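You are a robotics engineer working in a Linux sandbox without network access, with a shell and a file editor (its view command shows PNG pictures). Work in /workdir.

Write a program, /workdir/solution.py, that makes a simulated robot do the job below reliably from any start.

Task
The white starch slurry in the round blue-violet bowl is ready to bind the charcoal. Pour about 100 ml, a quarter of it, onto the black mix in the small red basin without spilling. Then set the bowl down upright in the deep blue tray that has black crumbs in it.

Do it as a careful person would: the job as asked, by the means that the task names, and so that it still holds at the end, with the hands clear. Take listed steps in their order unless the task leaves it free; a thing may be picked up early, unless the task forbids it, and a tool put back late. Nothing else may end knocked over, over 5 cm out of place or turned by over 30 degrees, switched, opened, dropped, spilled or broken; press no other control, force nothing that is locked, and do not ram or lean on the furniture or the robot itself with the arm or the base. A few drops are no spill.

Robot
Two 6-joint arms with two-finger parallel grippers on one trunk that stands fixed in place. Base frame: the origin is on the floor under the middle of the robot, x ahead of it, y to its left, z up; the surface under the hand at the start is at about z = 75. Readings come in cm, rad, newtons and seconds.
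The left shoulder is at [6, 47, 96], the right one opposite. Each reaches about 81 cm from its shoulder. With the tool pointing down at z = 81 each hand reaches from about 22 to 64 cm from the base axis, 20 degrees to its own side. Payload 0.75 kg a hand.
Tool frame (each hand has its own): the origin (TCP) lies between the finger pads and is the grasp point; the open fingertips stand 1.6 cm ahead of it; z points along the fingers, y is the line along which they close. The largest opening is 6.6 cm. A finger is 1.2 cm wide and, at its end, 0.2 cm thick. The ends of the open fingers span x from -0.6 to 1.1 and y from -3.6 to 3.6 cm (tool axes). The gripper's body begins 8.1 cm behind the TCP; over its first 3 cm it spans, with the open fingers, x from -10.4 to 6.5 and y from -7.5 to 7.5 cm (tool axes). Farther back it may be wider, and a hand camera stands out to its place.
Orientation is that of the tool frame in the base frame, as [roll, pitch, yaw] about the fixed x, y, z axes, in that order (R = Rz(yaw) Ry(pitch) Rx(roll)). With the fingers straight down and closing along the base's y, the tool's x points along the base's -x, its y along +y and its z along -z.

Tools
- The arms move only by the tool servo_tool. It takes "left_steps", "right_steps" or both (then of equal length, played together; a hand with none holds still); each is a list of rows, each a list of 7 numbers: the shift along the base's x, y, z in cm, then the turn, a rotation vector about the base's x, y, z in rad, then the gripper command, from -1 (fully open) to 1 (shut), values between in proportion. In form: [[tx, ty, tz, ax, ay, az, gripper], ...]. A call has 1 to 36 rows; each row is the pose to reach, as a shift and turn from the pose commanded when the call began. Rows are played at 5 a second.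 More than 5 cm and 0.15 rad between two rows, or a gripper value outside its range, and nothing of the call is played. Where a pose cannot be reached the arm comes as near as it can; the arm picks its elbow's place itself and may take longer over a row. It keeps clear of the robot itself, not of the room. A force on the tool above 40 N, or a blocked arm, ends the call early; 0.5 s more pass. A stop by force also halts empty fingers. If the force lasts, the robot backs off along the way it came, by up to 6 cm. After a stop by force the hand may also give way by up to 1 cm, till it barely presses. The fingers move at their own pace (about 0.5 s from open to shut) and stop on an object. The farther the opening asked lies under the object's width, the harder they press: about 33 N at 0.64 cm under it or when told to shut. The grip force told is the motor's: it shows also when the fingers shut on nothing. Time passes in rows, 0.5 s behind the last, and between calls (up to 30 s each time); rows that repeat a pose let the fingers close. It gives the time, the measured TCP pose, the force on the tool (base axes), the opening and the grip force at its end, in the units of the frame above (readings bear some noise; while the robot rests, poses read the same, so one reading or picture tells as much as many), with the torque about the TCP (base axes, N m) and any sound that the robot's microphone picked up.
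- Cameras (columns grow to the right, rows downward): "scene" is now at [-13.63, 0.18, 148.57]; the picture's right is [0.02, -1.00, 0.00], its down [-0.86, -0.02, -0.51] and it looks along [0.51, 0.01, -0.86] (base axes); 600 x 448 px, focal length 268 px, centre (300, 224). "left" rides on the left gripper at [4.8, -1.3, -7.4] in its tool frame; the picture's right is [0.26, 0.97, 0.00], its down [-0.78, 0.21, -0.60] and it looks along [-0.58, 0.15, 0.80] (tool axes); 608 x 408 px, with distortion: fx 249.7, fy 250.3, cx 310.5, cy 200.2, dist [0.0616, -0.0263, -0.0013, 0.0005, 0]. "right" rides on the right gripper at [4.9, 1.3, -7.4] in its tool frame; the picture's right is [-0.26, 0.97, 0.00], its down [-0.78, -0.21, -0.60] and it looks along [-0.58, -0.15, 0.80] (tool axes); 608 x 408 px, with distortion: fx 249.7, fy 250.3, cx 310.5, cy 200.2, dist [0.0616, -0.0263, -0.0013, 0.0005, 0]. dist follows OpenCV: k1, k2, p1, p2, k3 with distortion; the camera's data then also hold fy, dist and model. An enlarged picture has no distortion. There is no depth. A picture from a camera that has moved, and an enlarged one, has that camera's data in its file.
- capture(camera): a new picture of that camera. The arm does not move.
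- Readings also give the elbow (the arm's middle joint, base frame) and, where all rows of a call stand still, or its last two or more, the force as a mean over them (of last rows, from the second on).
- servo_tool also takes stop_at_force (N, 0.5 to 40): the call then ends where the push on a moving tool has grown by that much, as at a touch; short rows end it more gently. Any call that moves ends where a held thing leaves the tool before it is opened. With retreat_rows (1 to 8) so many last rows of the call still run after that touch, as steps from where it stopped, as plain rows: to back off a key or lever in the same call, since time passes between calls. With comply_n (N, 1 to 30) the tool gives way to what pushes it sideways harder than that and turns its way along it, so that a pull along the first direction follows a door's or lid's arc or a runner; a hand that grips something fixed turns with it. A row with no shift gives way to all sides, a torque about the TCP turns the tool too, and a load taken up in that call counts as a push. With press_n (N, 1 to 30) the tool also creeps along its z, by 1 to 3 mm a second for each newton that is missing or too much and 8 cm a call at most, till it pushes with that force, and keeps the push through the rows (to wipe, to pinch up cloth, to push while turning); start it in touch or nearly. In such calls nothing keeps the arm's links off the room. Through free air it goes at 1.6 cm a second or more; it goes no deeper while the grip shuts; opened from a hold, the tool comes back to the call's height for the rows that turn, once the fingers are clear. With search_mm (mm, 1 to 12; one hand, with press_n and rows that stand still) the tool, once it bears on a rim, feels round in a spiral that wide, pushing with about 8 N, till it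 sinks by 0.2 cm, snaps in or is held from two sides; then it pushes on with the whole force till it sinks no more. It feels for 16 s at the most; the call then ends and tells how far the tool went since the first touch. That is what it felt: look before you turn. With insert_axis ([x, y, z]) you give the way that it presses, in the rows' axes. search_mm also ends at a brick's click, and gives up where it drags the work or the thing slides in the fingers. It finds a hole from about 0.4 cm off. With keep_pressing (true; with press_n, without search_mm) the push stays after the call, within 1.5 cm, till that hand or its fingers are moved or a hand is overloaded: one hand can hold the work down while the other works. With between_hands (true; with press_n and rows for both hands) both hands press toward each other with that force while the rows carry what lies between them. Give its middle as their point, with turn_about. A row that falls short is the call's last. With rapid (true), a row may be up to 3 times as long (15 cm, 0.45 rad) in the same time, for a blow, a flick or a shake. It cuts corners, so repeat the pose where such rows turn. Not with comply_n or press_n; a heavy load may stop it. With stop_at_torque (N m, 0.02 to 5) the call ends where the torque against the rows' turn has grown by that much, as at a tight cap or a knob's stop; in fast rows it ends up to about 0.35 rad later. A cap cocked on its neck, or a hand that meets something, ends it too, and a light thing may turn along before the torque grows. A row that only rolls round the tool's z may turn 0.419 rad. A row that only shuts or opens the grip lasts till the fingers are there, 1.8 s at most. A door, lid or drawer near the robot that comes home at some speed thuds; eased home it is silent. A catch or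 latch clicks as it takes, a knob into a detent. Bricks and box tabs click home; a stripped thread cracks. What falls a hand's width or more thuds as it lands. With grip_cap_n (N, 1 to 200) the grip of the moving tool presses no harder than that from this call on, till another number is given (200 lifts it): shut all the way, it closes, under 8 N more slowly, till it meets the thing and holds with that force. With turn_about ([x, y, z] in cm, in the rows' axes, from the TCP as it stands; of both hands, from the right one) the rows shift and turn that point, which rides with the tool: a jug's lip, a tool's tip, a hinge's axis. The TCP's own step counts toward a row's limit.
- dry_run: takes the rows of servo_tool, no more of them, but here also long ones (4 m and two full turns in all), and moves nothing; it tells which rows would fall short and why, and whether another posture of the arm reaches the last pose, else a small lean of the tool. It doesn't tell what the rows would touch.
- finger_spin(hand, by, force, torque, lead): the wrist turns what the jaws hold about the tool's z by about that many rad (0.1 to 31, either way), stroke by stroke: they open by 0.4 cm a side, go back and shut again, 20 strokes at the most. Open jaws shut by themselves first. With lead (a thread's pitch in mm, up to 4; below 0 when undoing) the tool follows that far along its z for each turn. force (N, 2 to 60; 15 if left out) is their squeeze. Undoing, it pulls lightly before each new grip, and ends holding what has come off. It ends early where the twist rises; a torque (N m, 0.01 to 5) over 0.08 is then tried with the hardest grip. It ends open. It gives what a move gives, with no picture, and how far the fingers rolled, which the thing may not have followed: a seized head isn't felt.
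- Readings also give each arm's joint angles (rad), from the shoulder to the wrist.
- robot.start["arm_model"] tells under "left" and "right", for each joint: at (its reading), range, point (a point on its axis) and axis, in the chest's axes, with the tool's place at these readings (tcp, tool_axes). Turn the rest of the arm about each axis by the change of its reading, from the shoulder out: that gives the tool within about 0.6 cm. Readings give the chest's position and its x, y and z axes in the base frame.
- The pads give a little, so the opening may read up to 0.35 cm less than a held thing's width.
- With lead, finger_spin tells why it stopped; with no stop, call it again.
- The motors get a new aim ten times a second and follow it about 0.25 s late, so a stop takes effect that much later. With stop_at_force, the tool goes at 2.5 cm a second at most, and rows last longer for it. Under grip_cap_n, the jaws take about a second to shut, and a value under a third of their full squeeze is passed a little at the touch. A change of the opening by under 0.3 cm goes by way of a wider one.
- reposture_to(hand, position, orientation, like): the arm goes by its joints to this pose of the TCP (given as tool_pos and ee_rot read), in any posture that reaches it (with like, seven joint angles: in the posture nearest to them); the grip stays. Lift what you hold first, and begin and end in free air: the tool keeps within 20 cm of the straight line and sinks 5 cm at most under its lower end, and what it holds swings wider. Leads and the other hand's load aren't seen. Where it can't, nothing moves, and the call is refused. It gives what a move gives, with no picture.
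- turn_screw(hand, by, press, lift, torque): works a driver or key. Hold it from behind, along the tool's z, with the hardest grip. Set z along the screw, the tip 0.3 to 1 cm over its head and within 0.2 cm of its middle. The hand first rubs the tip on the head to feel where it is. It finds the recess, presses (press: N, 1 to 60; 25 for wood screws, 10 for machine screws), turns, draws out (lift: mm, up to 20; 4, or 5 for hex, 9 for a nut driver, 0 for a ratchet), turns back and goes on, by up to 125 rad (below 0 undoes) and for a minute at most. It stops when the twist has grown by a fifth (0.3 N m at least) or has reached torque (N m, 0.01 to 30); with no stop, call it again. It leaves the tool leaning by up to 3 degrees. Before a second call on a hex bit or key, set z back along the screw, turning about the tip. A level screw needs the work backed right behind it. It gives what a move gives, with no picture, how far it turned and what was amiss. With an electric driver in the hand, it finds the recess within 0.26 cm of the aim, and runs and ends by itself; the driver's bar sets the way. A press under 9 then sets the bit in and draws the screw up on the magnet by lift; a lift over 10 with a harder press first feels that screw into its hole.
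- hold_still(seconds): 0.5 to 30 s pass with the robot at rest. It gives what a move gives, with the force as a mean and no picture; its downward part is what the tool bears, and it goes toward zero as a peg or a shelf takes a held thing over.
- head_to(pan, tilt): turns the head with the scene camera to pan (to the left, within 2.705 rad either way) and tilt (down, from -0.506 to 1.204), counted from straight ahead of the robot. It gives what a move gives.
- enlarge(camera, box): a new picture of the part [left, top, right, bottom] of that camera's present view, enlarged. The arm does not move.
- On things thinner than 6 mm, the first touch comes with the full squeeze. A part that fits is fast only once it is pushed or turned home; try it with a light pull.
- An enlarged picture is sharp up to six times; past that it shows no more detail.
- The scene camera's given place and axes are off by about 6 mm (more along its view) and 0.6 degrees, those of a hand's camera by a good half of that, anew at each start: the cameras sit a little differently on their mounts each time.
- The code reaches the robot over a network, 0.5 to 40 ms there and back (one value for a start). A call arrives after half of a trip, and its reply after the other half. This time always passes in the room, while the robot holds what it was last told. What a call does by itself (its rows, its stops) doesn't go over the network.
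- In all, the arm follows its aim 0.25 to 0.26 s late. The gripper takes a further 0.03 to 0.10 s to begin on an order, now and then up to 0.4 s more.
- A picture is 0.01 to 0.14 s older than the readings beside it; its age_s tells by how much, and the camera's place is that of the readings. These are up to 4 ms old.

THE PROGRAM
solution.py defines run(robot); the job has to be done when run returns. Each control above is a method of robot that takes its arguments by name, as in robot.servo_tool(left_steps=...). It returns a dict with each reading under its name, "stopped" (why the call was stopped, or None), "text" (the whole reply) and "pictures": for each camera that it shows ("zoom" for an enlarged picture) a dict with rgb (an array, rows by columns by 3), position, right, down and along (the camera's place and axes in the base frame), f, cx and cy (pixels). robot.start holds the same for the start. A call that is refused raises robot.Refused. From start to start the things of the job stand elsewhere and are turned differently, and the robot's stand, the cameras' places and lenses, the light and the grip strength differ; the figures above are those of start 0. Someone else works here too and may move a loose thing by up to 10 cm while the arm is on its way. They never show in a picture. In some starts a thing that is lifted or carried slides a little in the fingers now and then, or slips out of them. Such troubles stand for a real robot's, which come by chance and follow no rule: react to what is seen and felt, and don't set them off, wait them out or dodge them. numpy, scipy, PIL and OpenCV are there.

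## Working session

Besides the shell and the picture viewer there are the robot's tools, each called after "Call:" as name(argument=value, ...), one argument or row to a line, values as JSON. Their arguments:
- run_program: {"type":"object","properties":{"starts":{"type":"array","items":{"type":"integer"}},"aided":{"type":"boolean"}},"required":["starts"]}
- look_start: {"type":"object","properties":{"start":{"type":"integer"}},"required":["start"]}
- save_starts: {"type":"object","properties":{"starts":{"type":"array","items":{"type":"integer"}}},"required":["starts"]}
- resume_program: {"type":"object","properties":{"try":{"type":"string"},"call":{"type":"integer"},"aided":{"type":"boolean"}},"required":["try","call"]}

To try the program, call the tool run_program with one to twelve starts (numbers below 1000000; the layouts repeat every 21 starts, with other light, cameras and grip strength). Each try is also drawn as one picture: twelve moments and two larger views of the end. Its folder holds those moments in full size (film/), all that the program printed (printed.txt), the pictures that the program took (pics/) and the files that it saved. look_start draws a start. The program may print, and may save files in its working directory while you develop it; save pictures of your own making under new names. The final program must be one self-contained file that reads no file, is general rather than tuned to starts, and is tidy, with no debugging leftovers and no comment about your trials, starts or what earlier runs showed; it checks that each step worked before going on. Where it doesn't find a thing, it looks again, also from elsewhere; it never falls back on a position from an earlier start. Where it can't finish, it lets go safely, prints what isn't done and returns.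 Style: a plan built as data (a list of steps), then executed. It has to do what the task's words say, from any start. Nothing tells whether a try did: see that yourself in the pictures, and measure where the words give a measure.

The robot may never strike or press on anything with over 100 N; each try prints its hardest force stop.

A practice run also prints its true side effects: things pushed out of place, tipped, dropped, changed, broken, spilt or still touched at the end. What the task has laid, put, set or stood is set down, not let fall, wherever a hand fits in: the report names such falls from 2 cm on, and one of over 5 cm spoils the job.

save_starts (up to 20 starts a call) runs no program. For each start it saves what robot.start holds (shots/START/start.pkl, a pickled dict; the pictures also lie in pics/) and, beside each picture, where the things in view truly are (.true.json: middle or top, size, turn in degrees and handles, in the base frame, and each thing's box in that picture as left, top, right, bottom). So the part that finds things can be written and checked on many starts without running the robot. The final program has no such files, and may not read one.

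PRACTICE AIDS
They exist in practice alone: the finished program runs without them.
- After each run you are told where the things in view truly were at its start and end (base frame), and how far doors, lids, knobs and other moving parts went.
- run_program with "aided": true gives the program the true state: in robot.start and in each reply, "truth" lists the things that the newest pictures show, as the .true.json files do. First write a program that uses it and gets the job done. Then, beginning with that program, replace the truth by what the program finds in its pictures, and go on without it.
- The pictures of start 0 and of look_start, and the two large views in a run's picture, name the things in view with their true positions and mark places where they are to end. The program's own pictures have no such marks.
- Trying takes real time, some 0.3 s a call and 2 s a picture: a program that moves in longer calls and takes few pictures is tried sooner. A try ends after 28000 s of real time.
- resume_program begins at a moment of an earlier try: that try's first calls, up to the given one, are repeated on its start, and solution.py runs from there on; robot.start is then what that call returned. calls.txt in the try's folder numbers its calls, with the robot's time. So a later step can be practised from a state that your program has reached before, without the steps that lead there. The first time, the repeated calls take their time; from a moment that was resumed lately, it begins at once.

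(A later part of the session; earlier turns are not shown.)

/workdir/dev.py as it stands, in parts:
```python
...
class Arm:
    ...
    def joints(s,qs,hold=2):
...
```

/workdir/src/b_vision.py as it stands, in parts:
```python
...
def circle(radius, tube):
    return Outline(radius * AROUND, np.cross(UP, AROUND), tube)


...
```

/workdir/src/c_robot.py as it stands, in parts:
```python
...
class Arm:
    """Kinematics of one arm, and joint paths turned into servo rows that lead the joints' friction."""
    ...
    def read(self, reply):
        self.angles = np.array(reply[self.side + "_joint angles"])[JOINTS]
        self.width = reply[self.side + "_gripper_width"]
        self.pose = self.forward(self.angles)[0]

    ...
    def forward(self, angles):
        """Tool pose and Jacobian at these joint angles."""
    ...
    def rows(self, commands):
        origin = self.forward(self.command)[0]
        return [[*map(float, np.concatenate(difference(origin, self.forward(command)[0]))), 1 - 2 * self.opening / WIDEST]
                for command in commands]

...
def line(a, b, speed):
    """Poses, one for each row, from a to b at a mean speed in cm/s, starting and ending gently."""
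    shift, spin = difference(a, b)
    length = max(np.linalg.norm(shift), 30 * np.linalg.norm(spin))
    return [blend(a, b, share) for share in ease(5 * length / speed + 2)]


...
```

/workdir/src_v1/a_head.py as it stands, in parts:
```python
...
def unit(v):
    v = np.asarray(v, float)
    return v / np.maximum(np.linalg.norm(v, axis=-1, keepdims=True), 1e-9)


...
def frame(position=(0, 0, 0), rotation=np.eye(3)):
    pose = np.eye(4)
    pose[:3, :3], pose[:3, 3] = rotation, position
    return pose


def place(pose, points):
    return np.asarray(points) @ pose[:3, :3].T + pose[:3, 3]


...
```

```bash
cd /workdir && cat > fit1.py <<'EOF'
import pickle,sys,numpy as np
src=''.join(open(f'src/{f}.py').read() for f in ('a_head','b_vision','c_robot'))
exec(src)
np.set_printoptions(precision=0,suppress=True,linewidth=200)
D=pickle.load(open(f'runs/{sys.argv[1]}/joints.pkl','rb'))
arm=Arm(D['start'],'left')
lo,hi=int(sys.argv[2]),int(sys.argv[3])
for j in D['J']:
    if j['side']!='left' or not lo<=j['n']<=hi: continue
    p,Jc=arm.forward(j['q'])
    b=j['bowl']
    print(j['n'],'dq',1e3*(j['q']-j['before']),'e',1e3*(j['cmd']-j['q']),'F',np.array(j['F']),'el %.2f'%j['q'][2],'z %.1f'%p[2,3],'bz %.1f'%(b['centre'][2] if b else 0),'w %.2f'%j['w'],'STOP' if j['stopped'] else '')
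EOF
python3 fit1.py 016_start11 0 90
```

```text
1 dq [-1660.  -889.   913.    19.   -17. -1655.] e [ 18. -24.  35. -22. -38.  15.] F [9. 7. 6.] el 1.92 z 108.3 bz 80.1 w 6.63 
2 dq [-291. -148.  152.    0.   -2. -291.] e [ 28. -30.  44. -22. -45.  25.] F [6. 7. 5.] el 2.07 z 106.8 bz 80.1 w 6.63 
8 dq [ 1679.  1262. -1199.   124.  -382.  1991.] e [  4.  20. -34.   4.  11.   4.] F [-17.  14.  -3.] el 0.87 z 97.3 bz 80.1 w 6.63 
9 dq [ 89.  65. -68.   4. -19. 105.] e [  1.  21. -32.   7.  13.   2.] F [-20.  19.  -6.] el 0.81 z 96.0 bz 80.1 w 6.63 
10 dq [ -77. -161.  513.  143. -386. -197.] e [ -5. -21. -14.   7.   6.  -9.] F [ 17. -16.  -2.] el 1.32 z 89.9 bz 80.1 w 6.63 
13 dq [  35.   84. -121.  -91.   26.   75.] e [ -0.  25. -38.   6.  24.  -8.] F [-15.  13.  -1.] el 1.20 z 88.9 bz 80.1 w 4.60 
15 dq [  21.  223. -131.   17.  -82.   -6.] e [  3.  28. -54.  -1.  30.   7.] F [-15.  14.   4.] el 1.07 z 80.6 bz 80.1 w 4.60 
16 dq [  2.   0.  -7. -12.   4.  16.] e [ -1.  31. -63.   3.  41.  -1.] F [-17.  15.   2.] el 1.06 z 80.8 bz 80.1 w 4.60 
17 dq [  0.   4. -12.   2.   7.   4.] e [ -1.  27. -51.   1.  34.  -5.] F [-2.  1.  5.] el 1.05 z 80.9 bz 80.2 w 0.40 
19 dq [  2.  -2. -22. -12.  36.  10.] e [ -3. -15. -45.   8.  23.  -2.] F [-10.   8.  -8.] el 1.02 z 81.5 bz 80.4 w 0.39 
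20 dq [  0.  -2. -23. -14.  33.  11.] e [ -3. -26. -43.  11.  19.  -4.] F [ -4.   4. -11.] el 1.00 z 82.2 bz 80.9 w 0.43 
21 dq [  0.  -2. -23.  -5.  32.   7.] e [ -3. -37. -43.   5.  16.   0.] F [ 10.  -8. -11.] el 0.98 z 82.9 bz 81.5 w 0.43 
22 dq [  0.  -1. -26.  -6.  31.   8.] e [ -3. -48. -40.   6.  14.  -1.] F [ 13. -13. -12.] el 0.95 z 83.7 bz 82.3 w 0.43 
23 dq [  0.  -4. -16.  -7.  23.   6.] e [ -3. -56. -49.   7.  21.   1.] F [  6.  -5. -18.] el 0.94 z 84.4 bz 82.8 w 0.43 
24 dq [ -2.  -2. -26.  -3.  31.   0.] e [ -1. -65. -41.   4.  14.   7.] F [  7.  -6. -18.] el 0.91 z 85.2 bz 83.7 w 0.43 
25 dq [  0.  -1. -19. -11.  28.  12.] e [ -1. -73. -49.  12.  17.  -1.] F [ 12. -11. -20.] el 0.89 z 85.7 bz 84.2 w 0.43 
26 dq [-12.  -2.  -5.   0.   5.   0.] e [ -5. -71. -44.  12.  12.  -1.] F [ 12. -11. -19.] el 0.89 z 86.0 bz 84.4 w 0.43 
27 dq [-13.   0.   0.   0.   0.   1.] e [ -4. -71. -44.  12.  12.  -2.] F [ 24. -20. -16.] el 0.89 z 86.0 bz 84.5 w 0.43 
28 dq [-15.  -2.   0.   2.   0.   0.] e [ -2. -69. -44.  10.  12.  -2.] F [ 18. -15. -17.] el 0.89 z 86.1 bz 84.6 w 0.43 
29 dq [-6.  2.  3. -7. -7. -1.] e [-11. -71. -47.  17.  19.  -1.] F [ 2. -1. -2.] el 0.89 z 85.9 bz 84.5 w 0.43 STOP
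30 dq [14.  0.  0.  0. 14.  0.] e [  2.   0.   0.   0. -14.   0.] F [-22.  19.  -6.] el 0.89 z 85.9 bz 84.2 w 0.43 
31 dq [18.  2. -2. -2. -1.  3.] e [ -2.  -2.   2.   2. -13.  -3.] F [-5.  5. -3.] el 0.89 z 85.8 bz 84.2 w 0.43 
32 dq [16.  1. -1.  4.  1.  0.] e [  0.  -3.   3.  -2. -14.  -3.] F [-22.  19.  -7.] el 0.89 z 85.8 bz 84.2 w 0.43 
33 dq [15.  2.  1.  0. -3.  0.] e [  1.  -5.   2.  -2. -11.  -3.] F [ 4. -2. -2.] el 0.89 z 85.6 bz 84.0 w 0.43 
34 dq [-12.  -2.   2.   0.   2.  -5.] e [ -4.  -3.   0.  -2. -13.   2.] F [-14.  12.  -5.] el 0.89 z 85.7 bz 84.0 w 0.43 
35 dq [-10.   0.   0.  -2.   0.   0.] e [ -6.  -3.   0.   0. -13.   2.] F [-1. -1. -2.] el 0.89 z 85.7 bz 84.0 w 0.43 
36 dq [-14.   0.   2.   0.   1.   0.] e [ -4.  -3.  -2.   0. -14.   2.] F [-19.  16.  -6.] el 0.89 z 85.6 bz 83.9 w 0.43 
37 dq [-14.   2.   9.   4. -12.  -2.] e [ -4.  -5. -11.  -4.  -2.   4.] F [ 5. -5. -2.] el 0.90 z 85.2 bz 83.7 w 0.43 
38 dq [14.  0.  0. -4.  0.  4.] e [  0.  -5. -11.   0.  -2.   0.] F [-10.   8.  -6.] el 0.90 z 85.2 bz 83.6 w 0.43 
39 dq [15.  0. -2. -2.  2.  1.] e [-1. -5. -9.  2. -4. -1.] F [-3.  3. -6.] el 0.90 z 85.3 bz 83.6 w 0.43 
40 dq [13.  2.  9.  4. -5. -5.] e [  1.  -7. -18.  -2.   1.   4.] F [-13.  11.  -8.] el 0.91 z 84.9 bz 83.3 w 0.43 
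41 dq [10.  0.  0.  2.  1.  0.] e [  4.  -7. -18.  -4.   0.   4.] F [-15.  13.  -7.] el 0.91 z 84.9 bz 83.3 w 0.43 
42 dq [ -7.  -9.  94.  19. -55. -17.] e [ -21. -213.  295.   61. -206.  -58.] F [-18.  17.  -2.] el 1.00 z 82.5 bz 80.9 w 0.39 STOP
44 dq [ -23.   16.   71.  112. -224. -121.] e [-5. 42. 17. -3. -1. -9.] F [ 4. -4. 21.] el 1.07 z 80.8 bz 80.3 w 0.39 
46 dq [ 0. -2.  0. -2.  2.  0.] e [-5. 44. 17. -1. -3. -9.] F [ 8. -8.  1.] el 1.07 z 80.9 bz 80.1 w 1.61 
47 dq [ -40. -251.  253.   26.    0.  -57.] e [ -3. -11. -43. -31.  90.  31.] F [ 16. -13.  -6.] el 1.33 z 87.2 bz 80.1 w 3.22 
48 dq [ -14. -274.  119.  -37.  160.   49.] e [  1.  -8. -31. -29.  82.  31.] F [ 11. -10.  -3.] el 1.45 z 96.9 bz 80.1 w 3.22 
51 dq [  70.  394. -698. -131.  397.  207.] e [  0.  44. -76.  -0.  98.  17.] F [-20.  20.  -6.] el 0.75 z 96.7 bz 80.1 w 6.59 
52 dq [ -59. -157.  543.  170. -437. -197.] e [ -5.  -7. -44. -20.  83.  18.] F [ 16. -13.  -2.] el 1.29 z 89.8 bz 80.1 w 6.59 
55 dq [  36.   70. -103. -103.   28.   80.] e [  5.  42. -72. -20.  96.  24.] F [-14.  14.   0.] el 1.19 z 88.9 bz 80.1 w 4.57 
57 dq [  27.  225. -140.    7.  -85.    4.] e [  3.  48. -87. -21.  98.  29.] F [-9. 10.  4.] el 1.05 z 80.7 bz 80.1 w 4.57 
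58 dq [  0.   7. -14. -11.   3.  10.] e [ -5.  47. -87. -15. 107.  22.] F [-17.  16.   2.] el 1.03 z 80.7 bz 80.1 w 4.57 
59 dq [ -2.   2.  -2.   2.   0. -10.] e [ -3.  45. -85. -17. 107.  32.] F [-17.  14.   3.] el 1.03 z 80.7 bz 80.1 w 0.37 
61 dq [ 2.  0. -6. -7. 18.  7.] e [ -5.   0. -85. -17. 107.  30.] F [ 0. -0. -9.] el 1.02 z 80.8 bz 80.2 w 0.37 
62 dq [-2. -2. -7. -9. 21.  3.] e [ -3. -12. -85. -15. 104.  34.] F [ 11. -11. -12.] el 1.02 z 81.0 bz 80.3 w 0.37 
63 dq [ -2.  -7.  -4. -10.  21.  11.] e [ -1. -19. -88. -13. 104.  27.] F [  2.  -2. -14.] el 1.01 z 81.4 bz 80.4 w 0.37 
64 dq [  0.  -2. -10. -11.  29.  12.] e [ -1. -30. -83. -12.  97.  26.] F [  7.  -6. -16.] el 1.00 z 81.7 bz 80.6 w 0.37 
65 dq [  0.  -1. -11. -14.  26.  19.] e [ -1. -42. -83.  -8. 100.  19.] F [ 11. -10. -19.] el 0.99 z 81.9 bz 80.7 w 0.37 
66 dq [ 0. -2. -7. -8. 23.  9.] e [ -1. -53. -88. -10. 103.  21.] F [ 17. -17. -22.] el 0.99 z 82.1 bz 80.8 w 0.37 
67 dq [  0.   0.  -9. -11.  28.   7.] e [ -1. -66. -86.  -7.  98.  23.] F [-17.  16.  -2.] el 0.98 z 82.3 bz 80.9 w 0.37 STOP
69 dq [  -5.   21.   54.   96. -204. -100.] e [ 4. 50.  6. -3. -2. -4.] F [ 2.  1. 19.] el 1.03 z 80.6 bz 80.2 w 0.42 
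71 dq [ 0. -2.  0. -2.  2.  0.] e [ 4. 52.  6. -1. -4. -4.] F [ 8. -7.  1.] el 1.03 z 80.7 bz 80.1 w 3.19 
72 dq [ -32. -225.  192.    0.   78.  -17.] e [ -3. -28.   8.  -4.  11.  -2.] F [ 16. -14.  -4.] el 1.22 z 87.1 bz 80.1 w 3.19 
73 dq [  -8. -272.  116.  -17.  148.   33.] e [ -2. -28.  17.  -7.   8.   2.] F [ 14. -13.  -2.] el 1.34 z 97.3 bz 80.1 w 3.19 
76 dq [  42.  420. -733.  -47.  360.  121.] e [ 2. -8. 34. -1. -7.  1.] F [-22.  21.  -7.] el 0.61 z 96.9 bz 80.1 w 6.59 
77 dq [ -60. -223.  679.  129. -487. -189.] e [ -1. -34.  20.  -5.  -5.  -0.] F [ 18. -15.  -2.] el 1.28 z 89.4 bz 80.1 w 6.59 
80 dq [  42.   84. -137.  -91.   49.   86.] e [ 2. 11.  6. -2.  3. -1.] F [-16.  14.  -2.] el 1.15 z 88.7 bz 80.1 w 4.58 
82 dq [  25.  214. -130.    7.  -94.   10.] e [  1.  23. -21.   0.  13.  -1.] F [-14.  14.   4.] el 1.02 z 80.9 bz 80.1 w 4.58 
83 dq [ -4.  16. -34.   2.  21. -10.] e [ -3.  20. -14.  -5.  12.   1.] F [-18.  16.   3.] el 0.98 z 80.9 bz 80.1 w 4.58 
84 dq [-2.  4. -3.  2.  0. -9.] e [ -1.  16. -11.  -7.  12.  10.] F [-12.   9.   3.] el 0.98 z 80.8 bz 80.2 w 0.33 
86 dq [ 0. -2. -9. -6. 21. 10.] e [ -1. -23. -17.  -4.  10.   5.] F [-5.  5. -9.] el 0.97 z 81.1 bz 80.3 w 0.33 
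87 dq [  0.  -2. -14.  -5.  28.   9.] e [ -1. -34. -12.  -5.   3.   6.] F [ -4.   4. -11.] el 0.96 z 81.5 bz 80.5 w 0.34 
88 dq [ 0. -3. -7. -3. 24.  7.] e [ -1. -44. -20.  -7.   7.   8.] F [  1.  -2. -14.] el 0.95 z 81.8 bz 80.6 w 0.41 
89 dq [  0.   0. -10.  -7.  23.  12.] e [ -1. -57. -18.  -3.   9.   2.] F [  6.  -6. -16.] el 0.94 z 82.0 bz 80.7 w 0.41 
90 dq [  0.  -4. -16.  -7.  29.  11.] e [ -2. -66. -12.  -2.   3.   3.] F [  6.  -6. -19.] el 0.93 z 82.6 bz 81.1 w 0.39 
```

```bash
cd /workdir && cat > fit2.py <<'EOF'
import pickle,sys,numpy as np
src=''.join(open(f'src/{f}.py').read() for f in ('a_head','b_vision','c_robot'))
exec(src)
np.set_printoptions(precision=0,suppress=True,linewidth=200)
D=pickle.load(open(f'runs/{sys.argv[1]}/joints.pkl','rb'))
arm=Arm(D['start'],'left')
lo,hi=int(sys.argv[2]),int(sys.argv[3])
f=lambda v,p=0,w=4:' '.join(f'{x:{w}.{p}f}' for x in v)
for j in D['J']:
    if j['side']!='left' or not lo<=j['n']<=hi: continue
    p,Jc=arm.forward(j['q'])
    tau=Jc[:3].T@np.array(j['F'])/100+Jc[3:].T@np.array(j['T'])
    g=Jc[:3].T@np.array([0,0,-1.])/100
    b=j['bowl']
    print(j['n'],'dq',f(1e3*(j['q']-j['before'])[[0,1,2,4]]),'|e',f(1e3*(j['cmd']-j['q'])[[0,1,2,4]]),'|tau',f(tau[[0,1,2,4]],1,5),'|g',f(g[[1,2,4]],2),'|F %2.0f'%np.linalg.norm(j['F']),'el %.2f'%j['q'][2],'bz %.1f'%(b['centre'][2] if b else 0),'STOP' if j['stopped'] else '')
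EOF
python3 fit2.py 016_start11 0 48; python3 fit2.py 016_start2 0 48
```

```text
1 dq -1660 -889  913  -17 |e   18  -24   35  -38 |tau   0.1   0.2  -3.4  -2.0 |g 0.22 0.30 -0.00 |F 12 el 1.92 bz 80.1 
2 dq -291 -148  152   -2 |e   28  -30   44  -45 |tau   0.3   0.1  -3.0  -1.7 |g 0.18 0.30 -0.00 |F 11 el 2.07 bz 80.1 
8 dq 1679 1262 -1199 -382 |e    4   20  -34   11 |tau   0.1   2.0   5.6   4.8 |g 0.59 0.36 0.06 |F 22 el 0.87 bz 80.1 
9 dq   89   65  -68  -19 |e    1   21  -32   13 |tau   0.8   3.2   6.7   5.2 |g 0.61 0.36 0.06 |F 28 el 0.81 bz 80.1 
10 dq  -77 -161  513 -386 |e   -5  -21  -14    6 |tau  -0.1  -0.1  -5.5  -3.7 |g 0.57 0.36 0.06 |F 23 el 1.32 bz 80.1 
13 dq   35   84 -121   26 |e   -0   25  -38   24 |tau   0.8   1.5   5.3   3.4 |g 0.59 0.36 0.07 |F 20 el 1.20 bz 80.1 
15 dq   21  223 -131  -82 |e    3   28  -54   30 |tau   0.5   1.1   5.1   3.8 |g 0.62 0.35 0.07 |F 21 el 1.07 bz 80.1 
16 dq    2    0   -7    4 |e   -1   31  -63   41 |tau   0.6   2.1   5.8   3.7 |g 0.62 0.35 0.07 |F 23 el 1.06 bz 80.1 
17 dq    0    4  -12    7 |e   -1   27  -51   34 |tau   0.3  -2.9  -1.2   0.1 |g 0.62 0.35 0.07 |F  6 el 1.05 bz 80.2 
19 dq    2   -2  -22   36 |e   -3  -15  -45   23 |tau   0.9   6.5   6.2   2.7 |g 0.62 0.35 0.07 |F 15 el 1.02 bz 80.4 
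20 dq    0   -2  -23   33 |e   -3  -26  -43   19 |tau  -0.2   7.6   5.5   1.8 |g 0.62 0.35 0.06 |F 12 el 1.00 bz 80.9 
21 dq    0   -2  -23   32 |e   -3  -37  -43   16 |tau  -0.5   6.0   1.1  -1.1 |g 0.62 0.35 0.06 |F 17 el 0.98 bz 81.5 
22 dq    0   -1  -26   31 |e   -3  -48  -40   14 |tau   0.1   6.2   0.3  -2.0 |g 0.62 0.35 0.06 |F 22 el 0.95 bz 82.3 
23 dq    0   -4  -16   23 |e   -3  -56  -49   21 |tau  -0.4  10.1   4.3  -0.4 |g 0.62 0.36 0.06 |F 19 el 0.94 bz 82.8 
24 dq   -2   -2  -26   31 |e   -1  -65  -41   14 |tau  -0.5  10.4   4.2  -0.6 |g 0.63 0.36 0.06 |F 20 el 0.91 bz 83.7 
25 dq    0   -1  -19   28 |e   -1  -73  -49   17 |tau  -0.6  11.2   3.3  -1.8 |g 0.63 0.36 0.06 |F 26 el 0.89 bz 84.2 
26 dq  -12   -2   -5    5 |e   -5  -71  -44   12 |tau  -0.4  10.2   2.8  -1.8 |g 0.63 0.36 0.06 |F 25 el 0.89 bz 84.4 
27 dq  -13    0    0    0 |e   -4  -71  -44   12 |tau  -1.0   7.7  -1.3  -4.4 |g 0.63 0.36 0.06 |F 36 el 0.89 bz 84.5 
28 dq  -15   -2    0    0 |e   -2  -69  -44   12 |tau  -0.6   8.6   0.7  -3.0 |g 0.63 0.36 0.06 |F 28 el 0.89 bz 84.6 
29 dq   -6    2    3   -7 |e  -11  -71  -47   19 |tau  -0.6   1.3   0.3  -0.3 |g 0.63 0.36 0.06 |F  3 el 0.89 bz 84.5 STOP
30 dq   14    0    0   14 |e    2    0    0  -14 |tau   0.4   6.4   9.1   5.8 |g 0.62 0.36 0.06 |F 29 el 0.89 bz 84.2 
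31 dq   18    2   -2   -1 |e   -2   -2    2  -13 |tau  -0.0   2.9   3.2   2.0 |g 0.62 0.36 0.06 |F  8 el 0.89 bz 84.2 
32 dq   16    1   -1    1 |e    0   -3    3  -14 |tau   1.1   7.3   9.6   5.9 |g 0.62 0.36 0.06 |F 29 el 0.89 bz 84.2 
33 dq   15    2    1   -3 |e    1   -5    2  -11 |tau  -0.8   1.3   0.3   0.0 |g 0.62 0.35 0.06 |F  5 el 0.89 bz 84.0 
34 dq  -12   -2    2    2 |e   -4   -3    0  -13 |tau   0.7   5.5   6.7   4.0 |g 0.62 0.35 0.06 |F 19 el 0.89 bz 84.0 
35 dq  -10    0    0    0 |e   -6   -3    0  -13 |tau   0.9   2.0   1.5   1.0 |g 0.62 0.35 0.06 |F  2 el 0.89 bz 84.0 
36 dq  -14    0    2    1 |e   -4   -3   -2  -14 |tau   0.6   6.4   8.4   5.1 |g 0.62 0.35 0.06 |F 26 el 0.89 bz 83.9 
37 dq  -14    2    9  -12 |e   -4   -5  -11   -2 |tau   0.1   1.2  -0.4  -0.6 |g 0.62 0.35 0.06 |F  8 el 0.90 bz 83.7 
38 dq   14    0    0    0 |e    0   -5  -11   -2 |tau   0.8   5.1   5.5   2.9 |g 0.62 0.35 0.06 |F 14 el 0.90 bz 83.6 
39 dq   15    0   -2    2 |e   -1   -5   -9   -4 |tau  -0.1   4.3   3.4   1.4 |g 0.62 0.35 0.06 |F  7 el 0.90 bz 83.6 
40 dq   13    2    9   -5 |e    1   -7  -18    1 |tau   0.9   6.9   7.2   3.8 |g 0.62 0.35 0.06 |F 19 el 0.91 bz 83.3 
41 dq   10    0    0    1 |e    4   -7  -18    0 |tau   0.7   6.7   7.6   4.2 |g 0.62 0.35 0.06 |F 21 el 0.91 bz 83.3 
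42 dq   -7   -9   94  -55 |e  -21 -213  295 -206 |tau   0.6   4.7   7.6   4.7 |g 0.61 0.34 0.05 |F 25 el 1.00 bz 80.9 STOP
44 dq  -23   16   71 -224 |e   -5   42   17   -1 |tau   0.2 -12.9  -7.9  -1.4 |g 0.63 0.36 0.07 |F 22 el 1.07 bz 80.3 
46 dq    0   -2    0    2 |e   -5   44   17   -3 |tau   0.3  -2.1  -3.3  -1.7 |g 0.63 0.36 0.07 |F 11 el 1.07 bz 80.1 
47 dq  -40 -251  253    0 |e   -3  -11  -43   90 |tau  -0.7   1.1  -4.3  -3.7 |g 0.58 0.36 0.07 |F 21 el 1.33 bz 80.1 
48 dq  -14 -274  119  160 |e    1   -8  -31   82 |tau  -0.1   1.5  -3.0  -2.9 |g 0.53 0.37 0.07 |F 15 el 1.45 bz 80.1 
1 dq -1707 -684  689  -13 |e   19  -19   28  -26 |tau   0.2  -0.1  -3.4  -1.4 |g 0.20 0.30 -0.00 |F 11 el 2.01 bz 80.1 
2 dq -184  -70   72   -1 |e   25  -21   31  -29 |tau   0.2  -0.1  -3.3  -1.5 |g 0.18 0.30 -0.00 |F 11 el 2.08 bz 80.1 
8 dq 1599 1154 -957 -208 |e    8   12  -19   -2 |tau   0.9   1.7   5.7   4.3 |g 0.51 0.30 -0.00 |F 21 el 1.13 bz 80.1 
9 dq   11    9   -5   -5 |e    8   11  -21    2 |tau   1.1   1.7   5.8   4.2 |g 0.51 0.30 -0.00 |F 22 el 1.12 bz 80.1 
10 dq -131   50  121 -109 |e    3   13  -10   -5 |tau   0.0  -2.2  -1.5   0.1 |g 0.50 0.28 -0.02 |F  5 el 1.24 bz 80.1 
13 dq   63   21   59 -127 |e    9   11   -9   -8 |tau  -0.1  -1.8  -0.7   0.5 |g 0.51 0.28 -0.01 |F  4 el 1.30 bz 80.1 
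15 dq   54  126   52 -183 |e    9   15  -24   -1 |tau   0.1  -1.4   0.5   1.2 |g 0.51 0.26 -0.01 |F  6 el 1.35 bz 80.1 
16 dq   -2    2   -8    3 |e    3   15  -33    6 |tau   1.4   1.4   5.4   3.4 |g 0.52 0.26 -0.01 |F 19 el 1.35 bz 80.1 
17 dq    0    1   -2    0 |e    3   14  -31    6 |tau   1.1  -0.8   2.4   2.0 |g 0.52 0.26 -0.01 |F 12 el 1.34 bz 80.2 
19 dq   -2   -3    0   16 |e    5  -32  -35    8 |tau  -0.0   5.8   0.8  -2.1 |g 0.51 0.26 -0.01 |F 16 el 1.34 bz 80.2 
20 dq   -2  -11   -2   16 |e    7  -38  -35    9 |tau  -0.5   5.0  -1.1  -2.8 |g 0.51 0.26 -0.01 |F 20 el 1.34 bz 80.6 
21 dq    0  -13    0   12 |e    7  -41  -38   15 |tau   0.3   6.4   2.2  -1.3 |g 0.51 0.26 -0.01 |F 15 el 1.34 bz 81.2 
22 dq    0  -18    0   17 |e    7  -39  -41   16 |tau   0.4   7.6   3.7  -0.6 |g 0.51 0.27 -0.01 |F 16 el 1.34 bz 82.0 
23 dq    0  -12  -12   27 |e    7  -45  -34    7 |tau   0.5   7.5   4.0  -0.3 |g 0.51 0.27 -0.01 |F 15 el 1.33 bz 82.8 
24 dq    0  -11  -21   31 |e    7  -48  -26    4 |tau   0.1   7.7   4.7   0.1 |g 0.51 0.27 -0.01 |F 15 el 1.31 bz 83.9 
25 dq    0  -19  -12   21 |e    7  -43  -36   13 |tau  -0.0   7.7   4.2  -0.4 |g 0.51 0.28 -0.00 |F 16 el 1.30 bz 85.1 
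26 dq  -12    0   -7    9 |e    3  -43  -29    4 |tau   0.1   7.0   3.3  -0.6 |g 0.51 0.28 -0.00 |F 14 el 1.29 bz 85.2 
27 dq  -12    0   -2   -2 |e    3  -43  -27    6 |tau  -0.2   4.8  -0.7  -2.5 |g 0.51 0.28 -0.00 |F 19 el 1.29 bz 85.3 
28 dq  -14    0    0    3 |e    5  -43  -27    3 |tau   0.2   6.9   3.1  -0.7 |g 0.51 0.28 -0.00 |F 14 el 1.29 bz 85.3 
29 dq  -14   -2    0    0 |e    5  -41  -27    3 |tau  -0.0   7.2   3.4  -0.4 |g 0.51 0.28 -0.00 |F 14 el 1.29 bz 85.4 
30 dq   12    0    0   -3 |e   11  -41  -27    6 |tau  -1.2   3.9  -2.3  -3.4 |g 0.52 0.28 -0.00 |F 22 el 1.29 bz 85.4 
31 dq   13    0    0    3 |e   10  -41  -27    3 |tau   0.2   7.2   3.9  -0.3 |g 0.51 0.28 -0.00 |F 14 el 1.29 bz 85.4 
32 dq   13   -1    0   -7 |e   10  -40  -27   10 |tau  -1.4   3.6  -3.3  -4.0 |g 0.52 0.28 -0.00 |F 25 el 1.29 bz 85.5 
33 dq   13    0    0    0 |e   10  -40  -27   10 |tau  -1.0   4.5  -0.6  -2.4 |g 0.52 0.28 -0.00 |F 17 el 1.29 bz 85.5 
34 dq  -14    0    0    0 |e    5  -40  -27   10 |tau  -0.5   4.2  -1.5  -3.1 |g 0.52 0.28 -0.00 |F 19 el 1.29 bz 85.5 
35 dq  -12    0    0    2 |e    3  -40  -27    8 |tau   0.1   6.5   3.3  -0.5 |g 0.52 0.28 -0.00 |F 13 el 1.29 bz 85.5 
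36 dq  -14    0   -2    2 |e    5  -40  -25    6 |tau   0.4   6.6   4.1   0.1 |g 0.52 0.28 -0.00 |F 13 el 1.29 bz 85.6 
37 dq  -14   -2   -1    5 |e    5  -38  -24    1 |tau   0.5   7.3   5.3   0.7 |g 0.52 0.28 -0.00 |F 15 el 1.28 bz 85.7 
38 dq   14    0    0    0 |e    9  -38  -24    1 |tau   0.1   6.5   4.3   0.3 |g 0.52 0.28 -0.00 |F 13 el 1.28 bz 85.7 
39 dq   14    0   -2    0 |e    9  -38  -22    1 |tau   0.1   7.0   4.5   0.3 |g 0.52 0.28 -0.00 |F 14 el 1.28 bz 85.7 
40 dq   13    0    0    0 |e   10  -38  -22    1 |tau   0.0   7.0   5.5   1.0 |g 0.52 0.28 -0.00 |F 14 el 1.28 bz 85.8 
41 dq   13   -2   -2   -2 |e   10  -36  -20    3 |tau  -0.7   4.6   0.5  -1.4 |g 0.52 0.28 -0.00 |F 13 el 1.28 bz 85.8 
42 dq   -4 -108  253 -139 |e    4  -44  -11   -6 |tau  -1.2   3.1  -4.1  -4.1 |g 0.48 0.27 -0.01 |F 25 el 1.53 bz 85.2 
43 dq   11  106 -206   80 |e   10    5  -37   10 |tau   1.6   4.9   8.3   4.1 |g 0.52 0.28 -0.00 |F 23 el 1.33 bz 85.3 
44 dq    0    0  -43   66 |e    6  -46  -27    5 |tau   0.3   7.7   4.5  -0.0 |g 0.52 0.28 -0.00 |F 15 el 1.28 bz 86.5 
45 dq   -4   11   38  -75 |e    6    4  -22    4 |tau   0.4   0.7   0.4  -0.0 |g 0.52 0.28 -0.00 |F  1 el 1.32 bz 84.9 
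46 dq    7   47   19  -49 |e    7    6  -29   11 |tau   0.4   0.7   0.7   0.3 |g 0.52 0.27 -0.00 |F  2 el 1.34 bz 82.1 
48 dq   -9   49  -14  -47 |e    7   35  -22  -14 |tau   0.8  -4.8   2.6   4.2 |g 0.52 0.27 -0.00 |F 25 el 1.33 bz 80.5 
```

```bash
cd /workdir && cat > fit3.py <<'EOF'
import pickle,sys,numpy as np
src=''.join(open(f'src/{f}.py').read() for f in ('a_head','b_vision','c_robot'))
exec(src)
import matplotlib; matplotlib.use('Agg'); import matplotlib.pyplot as plt
runs=sys.argv[1:]
fig,ax=plt.subplots(3,len(runs),figsize=(3.4*len(runs),10),squeeze=False)
for c,r in enumerate(runs):
    D=pickle.load(open(f'runs/{r}/joints.pkl','rb'))
    arm=Arm(D['start'],'left'); rows=[]
    for j in D['J']:
        if j['side']!='left' or j['stopped']: continue
        p,Jc=arm.forward(j['q'])
        w=p[:3,3]-WR*p[:3,2] if 'WR' in globals() else None
        if w is None:
            WR=float((arm.tool[:3,3]-arm.pivots[4])@arm.tool[:3,2]); w=p[:3,3]-WR*p[:3,2]
        F=np.array(j['F']); tau=Jc[:3].T@F/100+Jc[3:].T@np.cross(w-p[:3,3],F)/100
        held=j['opening']==0 and j['bowl'] and j['bowl']['centre'][2]>81.2
        dq=j['q']-j['before']
        rows.append([held,dq[1],dq[2],tau[1],tau[2],j['q'][2],np.linalg.norm(F),np.linalg.norm((p[:3,3]-arm.shoulder)[:2])])
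    R=np.array(rows,float); s=lambda x:np.sign(x)*np.log1p(np.abs(x)*300)
    for h,col in((0,'b'),(1,'r')):
        m=(R[:,0]==h)&(R[:,5]<1.7)
        ax[0,c].plot(s(R[m,1]),R[m,3],col+'.');ax[1,c].plot(s(R[m,2]),R[m,4],col+'.');ax[2,c].plot(R[m,5],R[m,6],col+'.')
    ax[0,c].set_title(r);ax[0,c].set_ylim(-6,15);ax[1,c].set_ylim(-4,7);ax[2,c].set_ylim(0,42)
    for a in ax[:,c]:a.grid()
print(WR,arm.pivots,arm.limits)
plt.tight_layout();plt.savefig('m.png',dpi=80)
EOF
python3 fit3.py 016_start1 016_start2 016_start3 016_start6 016_start8 016_start11
```

```text
Traceback (most recent call last):
  File "/workdir/fit3.py", line 4, in <module>
    import matplotlib; matplotlib.use('Agg'); import matplotlib.pyplot as plt
    ^^^^^^^^^^^^^^^^^
ModuleNotFoundError: No module named 'matplotlib'
```

View /workdir/m.png

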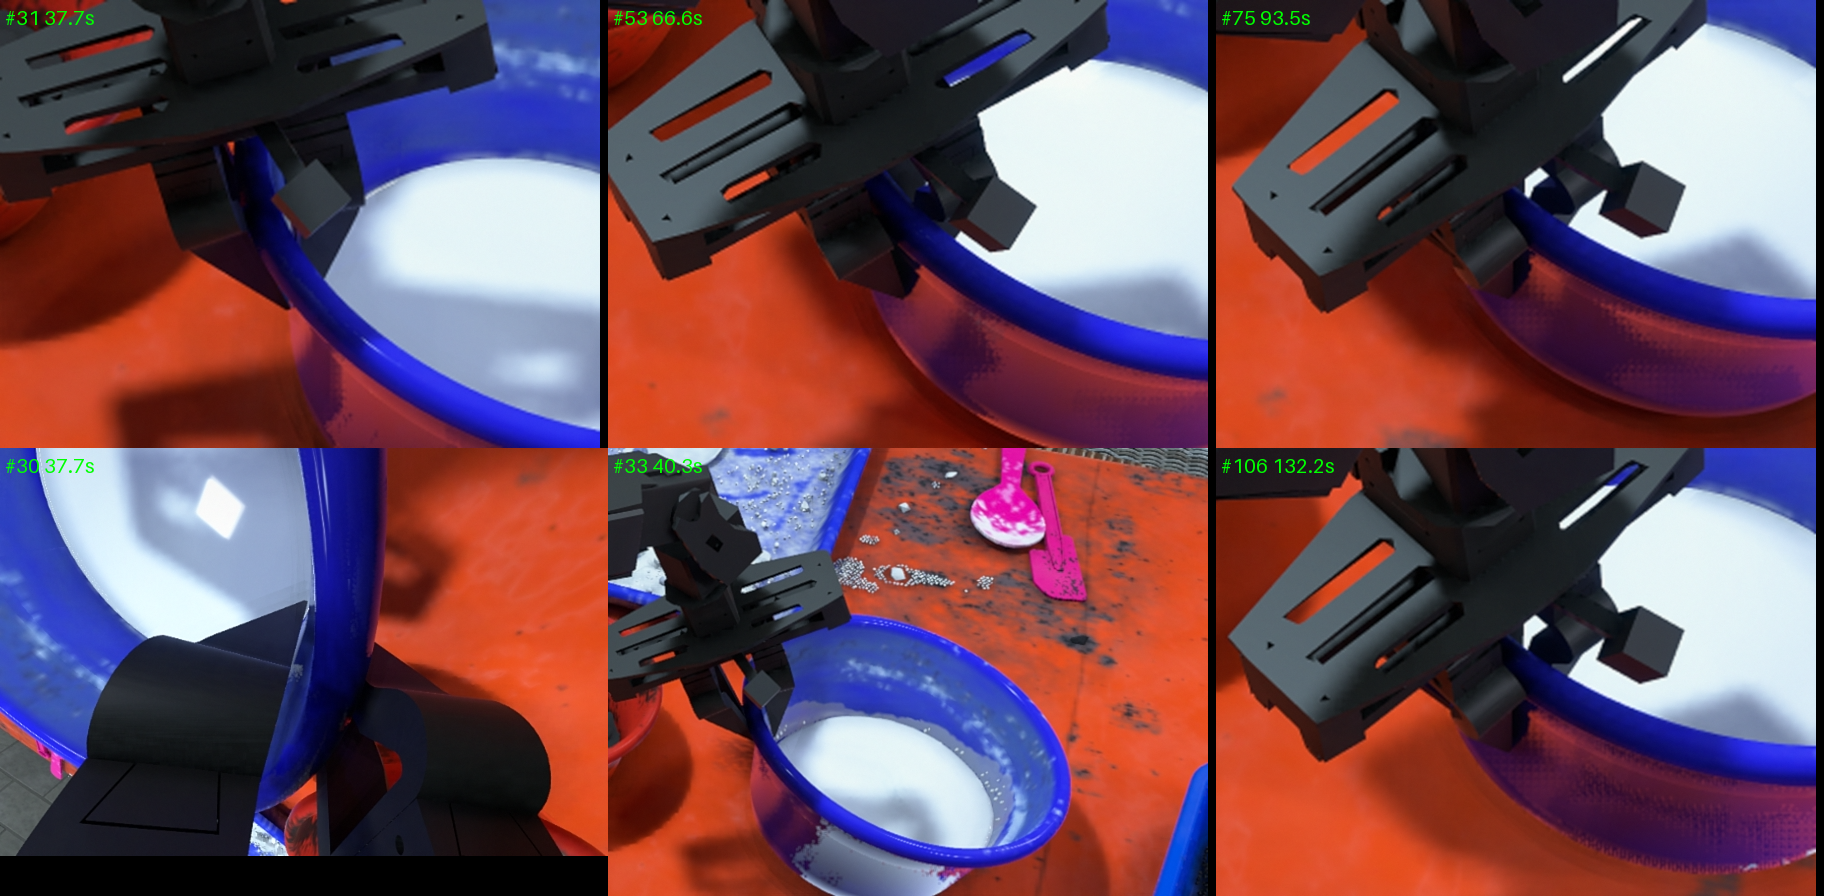

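```bash
cd /workdir && cat > plot.py <<'EOF'
import cv2,numpy as np
def panel(series,xl,yl,title='',size=(300,260),xt=None,yt=None,line=False):
    im=np.full((size[1],size[0],3),255,np.uint8)
    X=lambda x:int(25+(x-xl[0])/(xl[1]-xl[0])*(size[0]-30)); Y=lambda y:int(size[1]-15-(y-yl[0])/(yl[1]-yl[0])*(size[1]-30))
    for x in (xt if xt is not None else np.linspace(*xl,5)):
        cv2.line(im,(X(x),Y(yl[0])),(X(x),Y(yl[1])),(220,220,220)); cv2.putText(im,f'{x:.3g}',(X(x)-8,size[1]-3),0,.33,(0,0,0))
    for y in (yt if yt is not None else np.linspace(*yl,5)):
        cv2.line(im,(X(xl[0]),Y(y)),(X(xl[1]),Y(y)),(220,220,220)); cv2.putText(im,f'{y:.3g}',(0,Y(y)+3),0,.33,(0,0,0))
    for xs,ys,col in series:
        P=[(X(x),Y(y)) for x,y in zip(xs,ys)]
        for p in P: cv2.circle(im,p,2,col,-1)
        if line:
            for a,b in zip(P,P[1:]): cv2.line(im,a,b,col)
    cv2.putText(im,title,(30,11),0,.4,(0,0,0)); return im
EOF
cat > fit3.py <<'EOF'
import pickle,sys,numpy as np
from plot import panel
src=''.join(open(f'src/{f}.py').read() for f in ('a_head','b_vision','c_robot'))
exec(src)
runs=sys.argv[1:]; cols=[]
for c,r in enumerate(runs):
    D=pickle.load(open(f'runs/{r}/joints.pkl','rb'))
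    arm=Arm(D['start'],'left'); rows=[]
    WR=float((arm.tool[:3,3]-arm.pivots[4])@arm.tool[:3,2])
    for j in D['J']:
        if j['side']!='left' or j['stopped']: continue
        p,Jc=arm.forward(j['q']); w=p[:3,3]-WR*p[:3,2]
        F=np.array(j['F']); tau=Jc[:3].T@F/100+Jc[3:].T@np.cross(w-p[:3,3],F)/100
        held=bool(j['opening']==0 and j['bowl'] and j['bowl']['centre'][2]>81.2)
        dq=j['q']-j['before']
        rows.append([held,dq[1],dq[2],tau[1],tau[2],j['q'][2],np.linalg.norm(F)])
    R=np.array(rows,float); s=lambda x:np.sign(x)*np.log1p(np.abs(x)*300)
    M=[((R[:,0]==h)&(R[:,5]<1.7),col) for h,col in((0,(255,0,0)),(1,(0,0,255)))]
    cols.append(np.vstack([panel([(s(R[m,1]),R[m,3],k) for m,k in M],(-6,6),(-5,15),r+' shoulder'),panel([(s(R[m,2]),R[m,4],k) for m,k in M],(-6,6),(-4,8),'elbow'),panel([(R[m,5],R[m,6],k) for m,k in M],(.5,1.7),(0,40),'F vs el')]))
print(WR,arm.pivots.round(1),arm.limits.round(2))
cv2.imwrite('m.png',np.hstack(cols))
EOF
python3 fit3.py 016_start1 016_start2 016_start3 016_start6 016_start8 016_start11
```

```text
19.97149113704472 [[  6.   47.   91.2]
 [  6.   47.   96. ]
 [ 17.   32.1 120.4]
 [ 28.7  16.  122.5]
 [ 34.6   8.  123.6]
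 [ 34.6   8.2 113.1]] [[-3.05  3.05]
 [-1.82  1.22]
 [ 0.03  3.11]
 [-3.05  3.05]
 [-1.83  2.2 ]
 [-3.05  3.05]]
```

View /workdir/m.png

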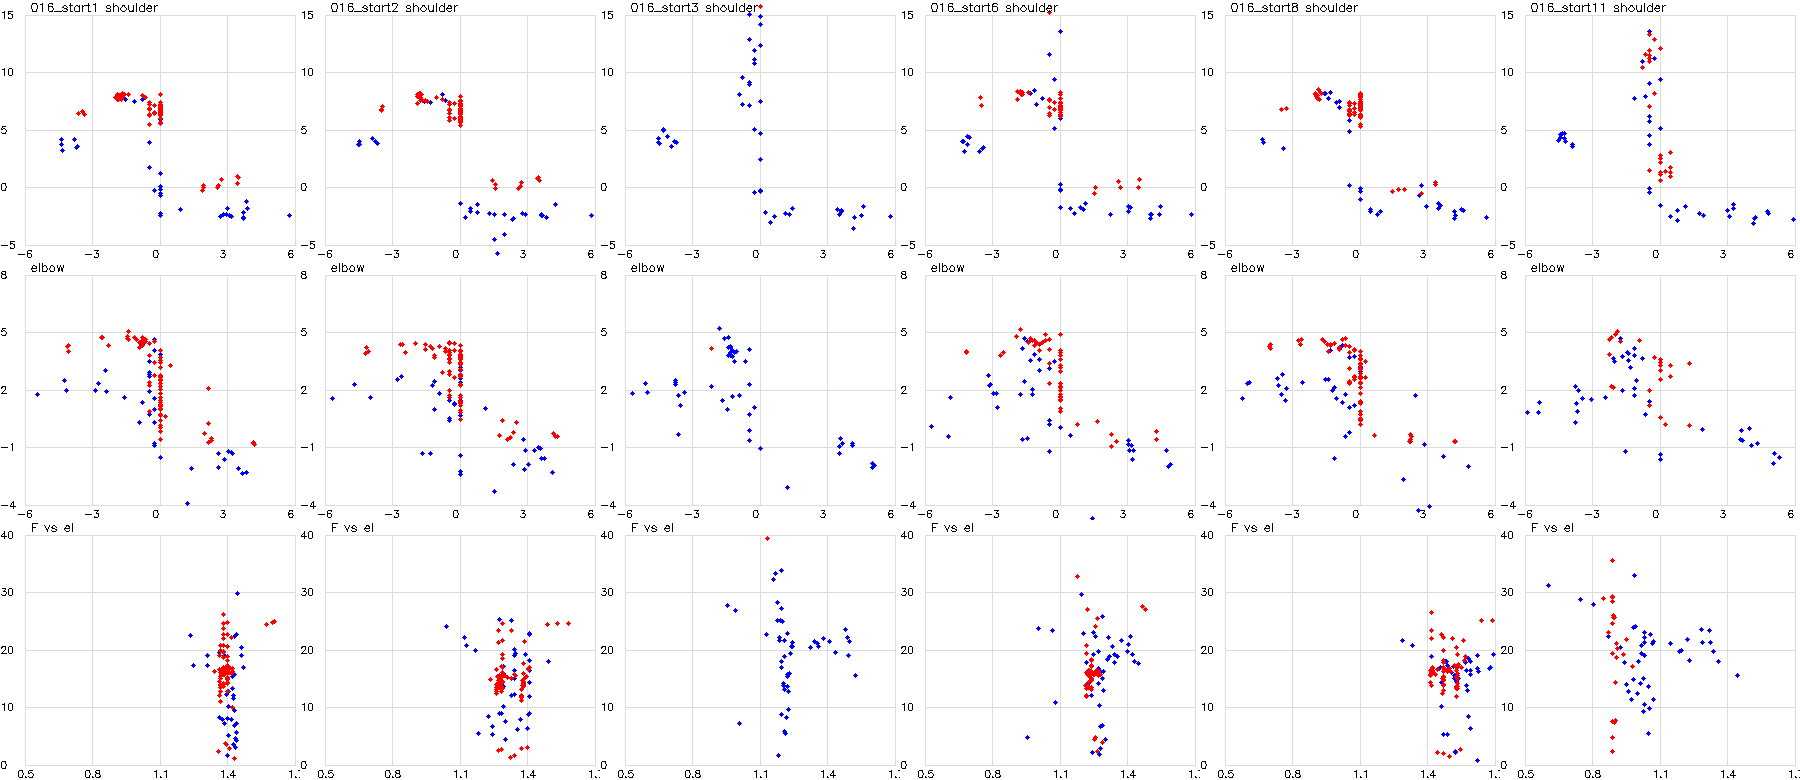

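```bash
cd /workdir && cat > fit4.py <<'EOF'
import pickle,sys,numpy as np,glob
src=''.join(open(f'src/{f}.py').read() for f in ('a_head','b_vision','c_robot'))
exec(src)
def pts(arm,q):
    chain=np.eye(4); P=[]
    turns = Rotation.from_rotvec(arm.axes * (q - arm.home)[:, None]).as_matrix()
    for k,R in enumerate(turns):
        P.append(place(chain,arm.pivots[k])); chain=chain@frame(arm.pivots[k]-R@arm.pivots[k],R)
    return P,chain@arm.tool
for r in sorted(glob.glob('runs/01[3-6]*/joints.pkl')):
    D=pickle.load(open(r,'rb')); arm=Arm(D['start'],'left'); prev=None; seg=[]
    def flush():
        if len(seg)>2:
            k=int(np.argmax([s[0] for s in seg])); print(r[5:-11],'tau %.1f'%seg[k][0],'dq_sh min %.0f'%min(s[1] for s in seg),seg[k][2])
        seg.clear()
    for j in D['J']:
        if j['side']!='left': continue
        if j['opening']>0: flush(); continue
        if j['stopped'] or not j['bowl']: continue
        p,Jc=arm.forward(j['q']); w=p[:3,3]-20*p[:3,2]
        F=np.array(j['F']); tau=Jc[:3].T@F/100+Jc[3:].T@np.cross(w-p[:3,3],F)/100
        P,_=pts(arm,j['q']); out=unit((w-arm.shoulder)*[1,1,0]); d=lambda x:(np.array(x)-arm.shoulder)@out
        seg.append((tau[1],1e3*(j['q']-j['before'])[1],'sh %.2f el %.2f | elbow %.1f wrist %.1f tcp %.1f bowl %.1f'%(j['q'][1],j['q'][2],d(P[2]),d(w),d(p[:3,3]),d(j['bowl']['centre']))))
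    flush()
EOF
python3 fit4.py
```

```text
016_start1 tau 8.1 dq_sh min -103 sh 0.63 el 1.40 | elbow 22.4 wrist 49.3 tcp 49.6 bowl 50.5
016_start1 tau 8.2 dq_sh min -122 sh 0.69 el 1.42 | elbow 23.8 wrist 49.4 tcp 49.6 bowl 50.4
016_start1 tau 8.1 dq_sh min -94 sh 0.66 el 1.38 | elbow 23.0 wrist 49.8 tcp 49.8 bowl 50.5
016_start11 tau 12.9 dq_sh min -4 sh 0.88 el 0.89 | elbow 26.9 wrist 56.3 tcp 62.6 bowl 70.1
016_start11 tau 13.6 dq_sh min -7 sh 0.89 el 0.99 | elbow 27.1 wrist 55.7 tcp 61.3 bowl 68.7
016_start11 tau 13.3 dq_sh min -4 sh 0.91 el 0.85 | elbow 27.3 wrist 56.8 tcp 62.5 bowl 69.9
016_start2 tau 8.0 dq_sh min -108 sh 0.73 el 1.34 | elbow 24.4 wrist 50.7 tcp 51.0 bowl 51.8
016_start2 tau 8.2 dq_sh min -106 sh 0.78 el 1.29 | elbow 25.2 wrist 51.6 tcp 51.7 bowl 52.8
016_start2 tau 8.2 dq_sh min -103 sh 0.68 el 1.40 | elbow 23.4 wrist 49.6 tcp 51.0 bowl 53.6
016_start3 tau 14.2 dq_sh min -5 sh 0.81 el 1.19 | elbow 25.7 wrist 53.0 tcp 57.9 bowl 66.4
016_start3 tau 15.7 dq_sh min -2 sh 0.82 el 1.13 | elbow 25.9 wrist 53.8 tcp 58.7 bowl 67.1
016_start3 tau 14.8 dq_sh min -2 sh 0.82 el 1.17 | elbow 25.9 wrist 53.4 tcp 58.4 bowl 66.9
016_start6 tau 8.4 dq_sh min -105 sh 0.70 el 1.26 | elbow 23.9 wrist 51.6 tcp 55.2 bowl 61.8
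016_start6 tau 8.4 dq_sh min -109 sh 0.76 el 1.27 | elbow 25.1 wrist 51.9 tcp 56.0 bowl 62.6
016_start6 tau 15.2 dq_sh min -2 sh 0.79 el 1.18 | elbow 25.4 wrist 53.1 tcp 56.7 bowl 63.4
016_start8 tau 8.5 dq_sh min -91 sh 0.56 el 1.57 | elbow 21.1 wrist 46.5 tcp 53.1 bowl 61.7
016_start8 tau 8.1 dq_sh min -85 sh 0.64 el 1.52 | elbow 22.6 wrist 47.7 tcp 54.1 bowl 62.7
016_start8 tau 8.2 dq_sh min -105 sh 0.60 el 1.42 | elbow 21.9 wrist 48.9 tcp 54.9 bowl 63.4
```

```bash
cd /workdir && cat pm.py; grep -n "basin" runs/012_start8/notes.txt | head -20; grep -n "basin" runs/012_start3/notes.txt | head; grep -n "basin" runs/012_start0/notes.txt | head -20; cat shots/8/pics/*scene*.true.json | python3 -c "
import json,sys
for t in json.load(sys.stdin)['things']: print({k:v for k,v in t.items() if k!='box'})"
```

```text
import pickle,sys,glob
from PIL import Image,ImageDraw
L=pickle.load(open(glob.glob(f'runs/{sys.argv[1]}*/pics.pkl')[0],'rb'))
n=int(sys.argv[2]); ks=[int(k) for k in sys.argv[3:]]
D={p['n']:p for p in L}
W=Image.new('RGB',(608*n,448*((len(ks)+n-1)//n)))
for j,k in enumerate(ks):
    im=Image.fromarray(D[k]['pic']['rgb']); ImageDraw.Draw(im).text((5,5),f"#{k} {D[k]['t']:.1f}s",fill=(0,255,0),font_size=20); W.paste(im,(608*(j%n),448*(j//n)))
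W.save('m.png')
4:  12.2 #7 basin [58.87,28.8 ,82.8 ] 0.23
7:  13.9 #14 basin [57.55,28.23,82.8 ] 0.65
17:  37.1 #29 == carry it to the basin
18:  37.1 #31 basin [57.51,28.23,82.8 ] 0.57
25:  48.6 #40 basin [58.75,28.92,82.8 ] 0.34
26:  48.6 #41 basin [58.8 ,28.89,82.8 ] 0.31
27:  48.6 #41 TROUBLE the basin is not to be seen under the bowl
34:  58.1 #50 basin [57.5 ,28.23,82.8 ] 0.58
43:  83.4 #69 basin [58.82,28.79,82.8 ] 0.25
46:  85.1 #76 basin [57.52,28.23,82.8 ] 0.63
59: 108.2 #93 basin [57.51,28.22,82.8 ] 0.54
65: 127.0 #106 basin [58.83,28.8 ,82.8 ] 0.24
68: 128.7 #113 basin [57.52,28.23,82.8 ] 0.64
81: 151.8 #130 basin [57.54,28.23,82.8 ] 0.53
87: 171.3 #143 basin [58.78,28.72,82.8 ] 0.2
90: 173.0 #150 basin [57.55,28.22,82.8 ] 0.66
100: 196.1 #165 == carry it to the basin
101: 196.1 #167 basin [57.52,28.23,82.8 ] 0.56
108: 207.7 #176 basin [58.74,28.91,82.8 ] 0.28
109: 207.7 #177 basin [58.77,28.91,82.8 ] 0.33
4:  11.7 #7 basin [56.3 ,20.97,82.8 ] 0.64
17:  35.6 #24 basin [57.03,20.05,82.8 ] 0.3
33:  61.3 #41 basin [56.3 ,20.95,82.8 ] 0.62
43:  84.8 #56 == carry it to the basin
44:  84.8 #58 basin [58.12,21.21,82.8 ] 0.18
45:  84.8 #58 TROUBLE the basin is not to be seen
48:  84.8 #60 basin [58.16,21.28,82.8 ] 0.17
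53:  90.5 #68 basin [50.57,16.76,82.8 ] 0.31
63: 119.3 #90 basin [56.29,20.97,82.8 ] 0.66
76: 142.7 #107 basin [56.25,20.93,82.8 ] 0.37
4:  12.4 #7 basin [50.75,35.26,82.8 ] 0.68
14:  35.6 #22 == carry it to the basin
15:  35.6 #24 basin [50.76,35.25,82.8 ] 0.66
22:  47.4 #33 basin [50.75,35.2 ,82.8 ] 0.67
24:  50.9 #37 basin [50.77,35.23,82.8 ] 0.54
39:  80.8 #59 basin [50.75,35.31,82.8 ] 0.5
43:  86.7 #65 basin [50.76,35.24,82.8 ] 0.72
52: 113.2 #85 basin [50.76,35.25,82.8 ] 0.68
77: 172.0 #125 basin [50.76,35.25,82.8 ] 0.68
{'name': 'purple mixing bowl', 'centre': [49.7, 2.5, 80.1], 'size': [22.6, 22.2, 10.3], 'yaw': 97.0, 'tilt': 0, 'foot_top_z': [75.0, 85.3]}
{'name': 'red basin', 'centre': [58.4, 28.0, 79.1], 'size': [17.9, 17.7, 8.2], 'yaw': 92.0, 'tilt': 0, 'foot_top_z': [75.0, 83.2]}
{'name': 'blue tray', 'top': [51.7, -32.5, 75.4], 'size': [32.8, 24.4], 'yaw': -97.0}
{'name': 'steel pipe mould', 'centre': [53.0, -26.3, 81.2], 'size': [4.1, 4.1, 11.6], 'yaw': 5.0, 'tilt': 0, 'foot_top_z': [75.4, 87.0]}
```

```bash
cd /workdir && python3 pm.py 012_start8 3 6 7 14 39 40 31
```

```text
(no output)
```

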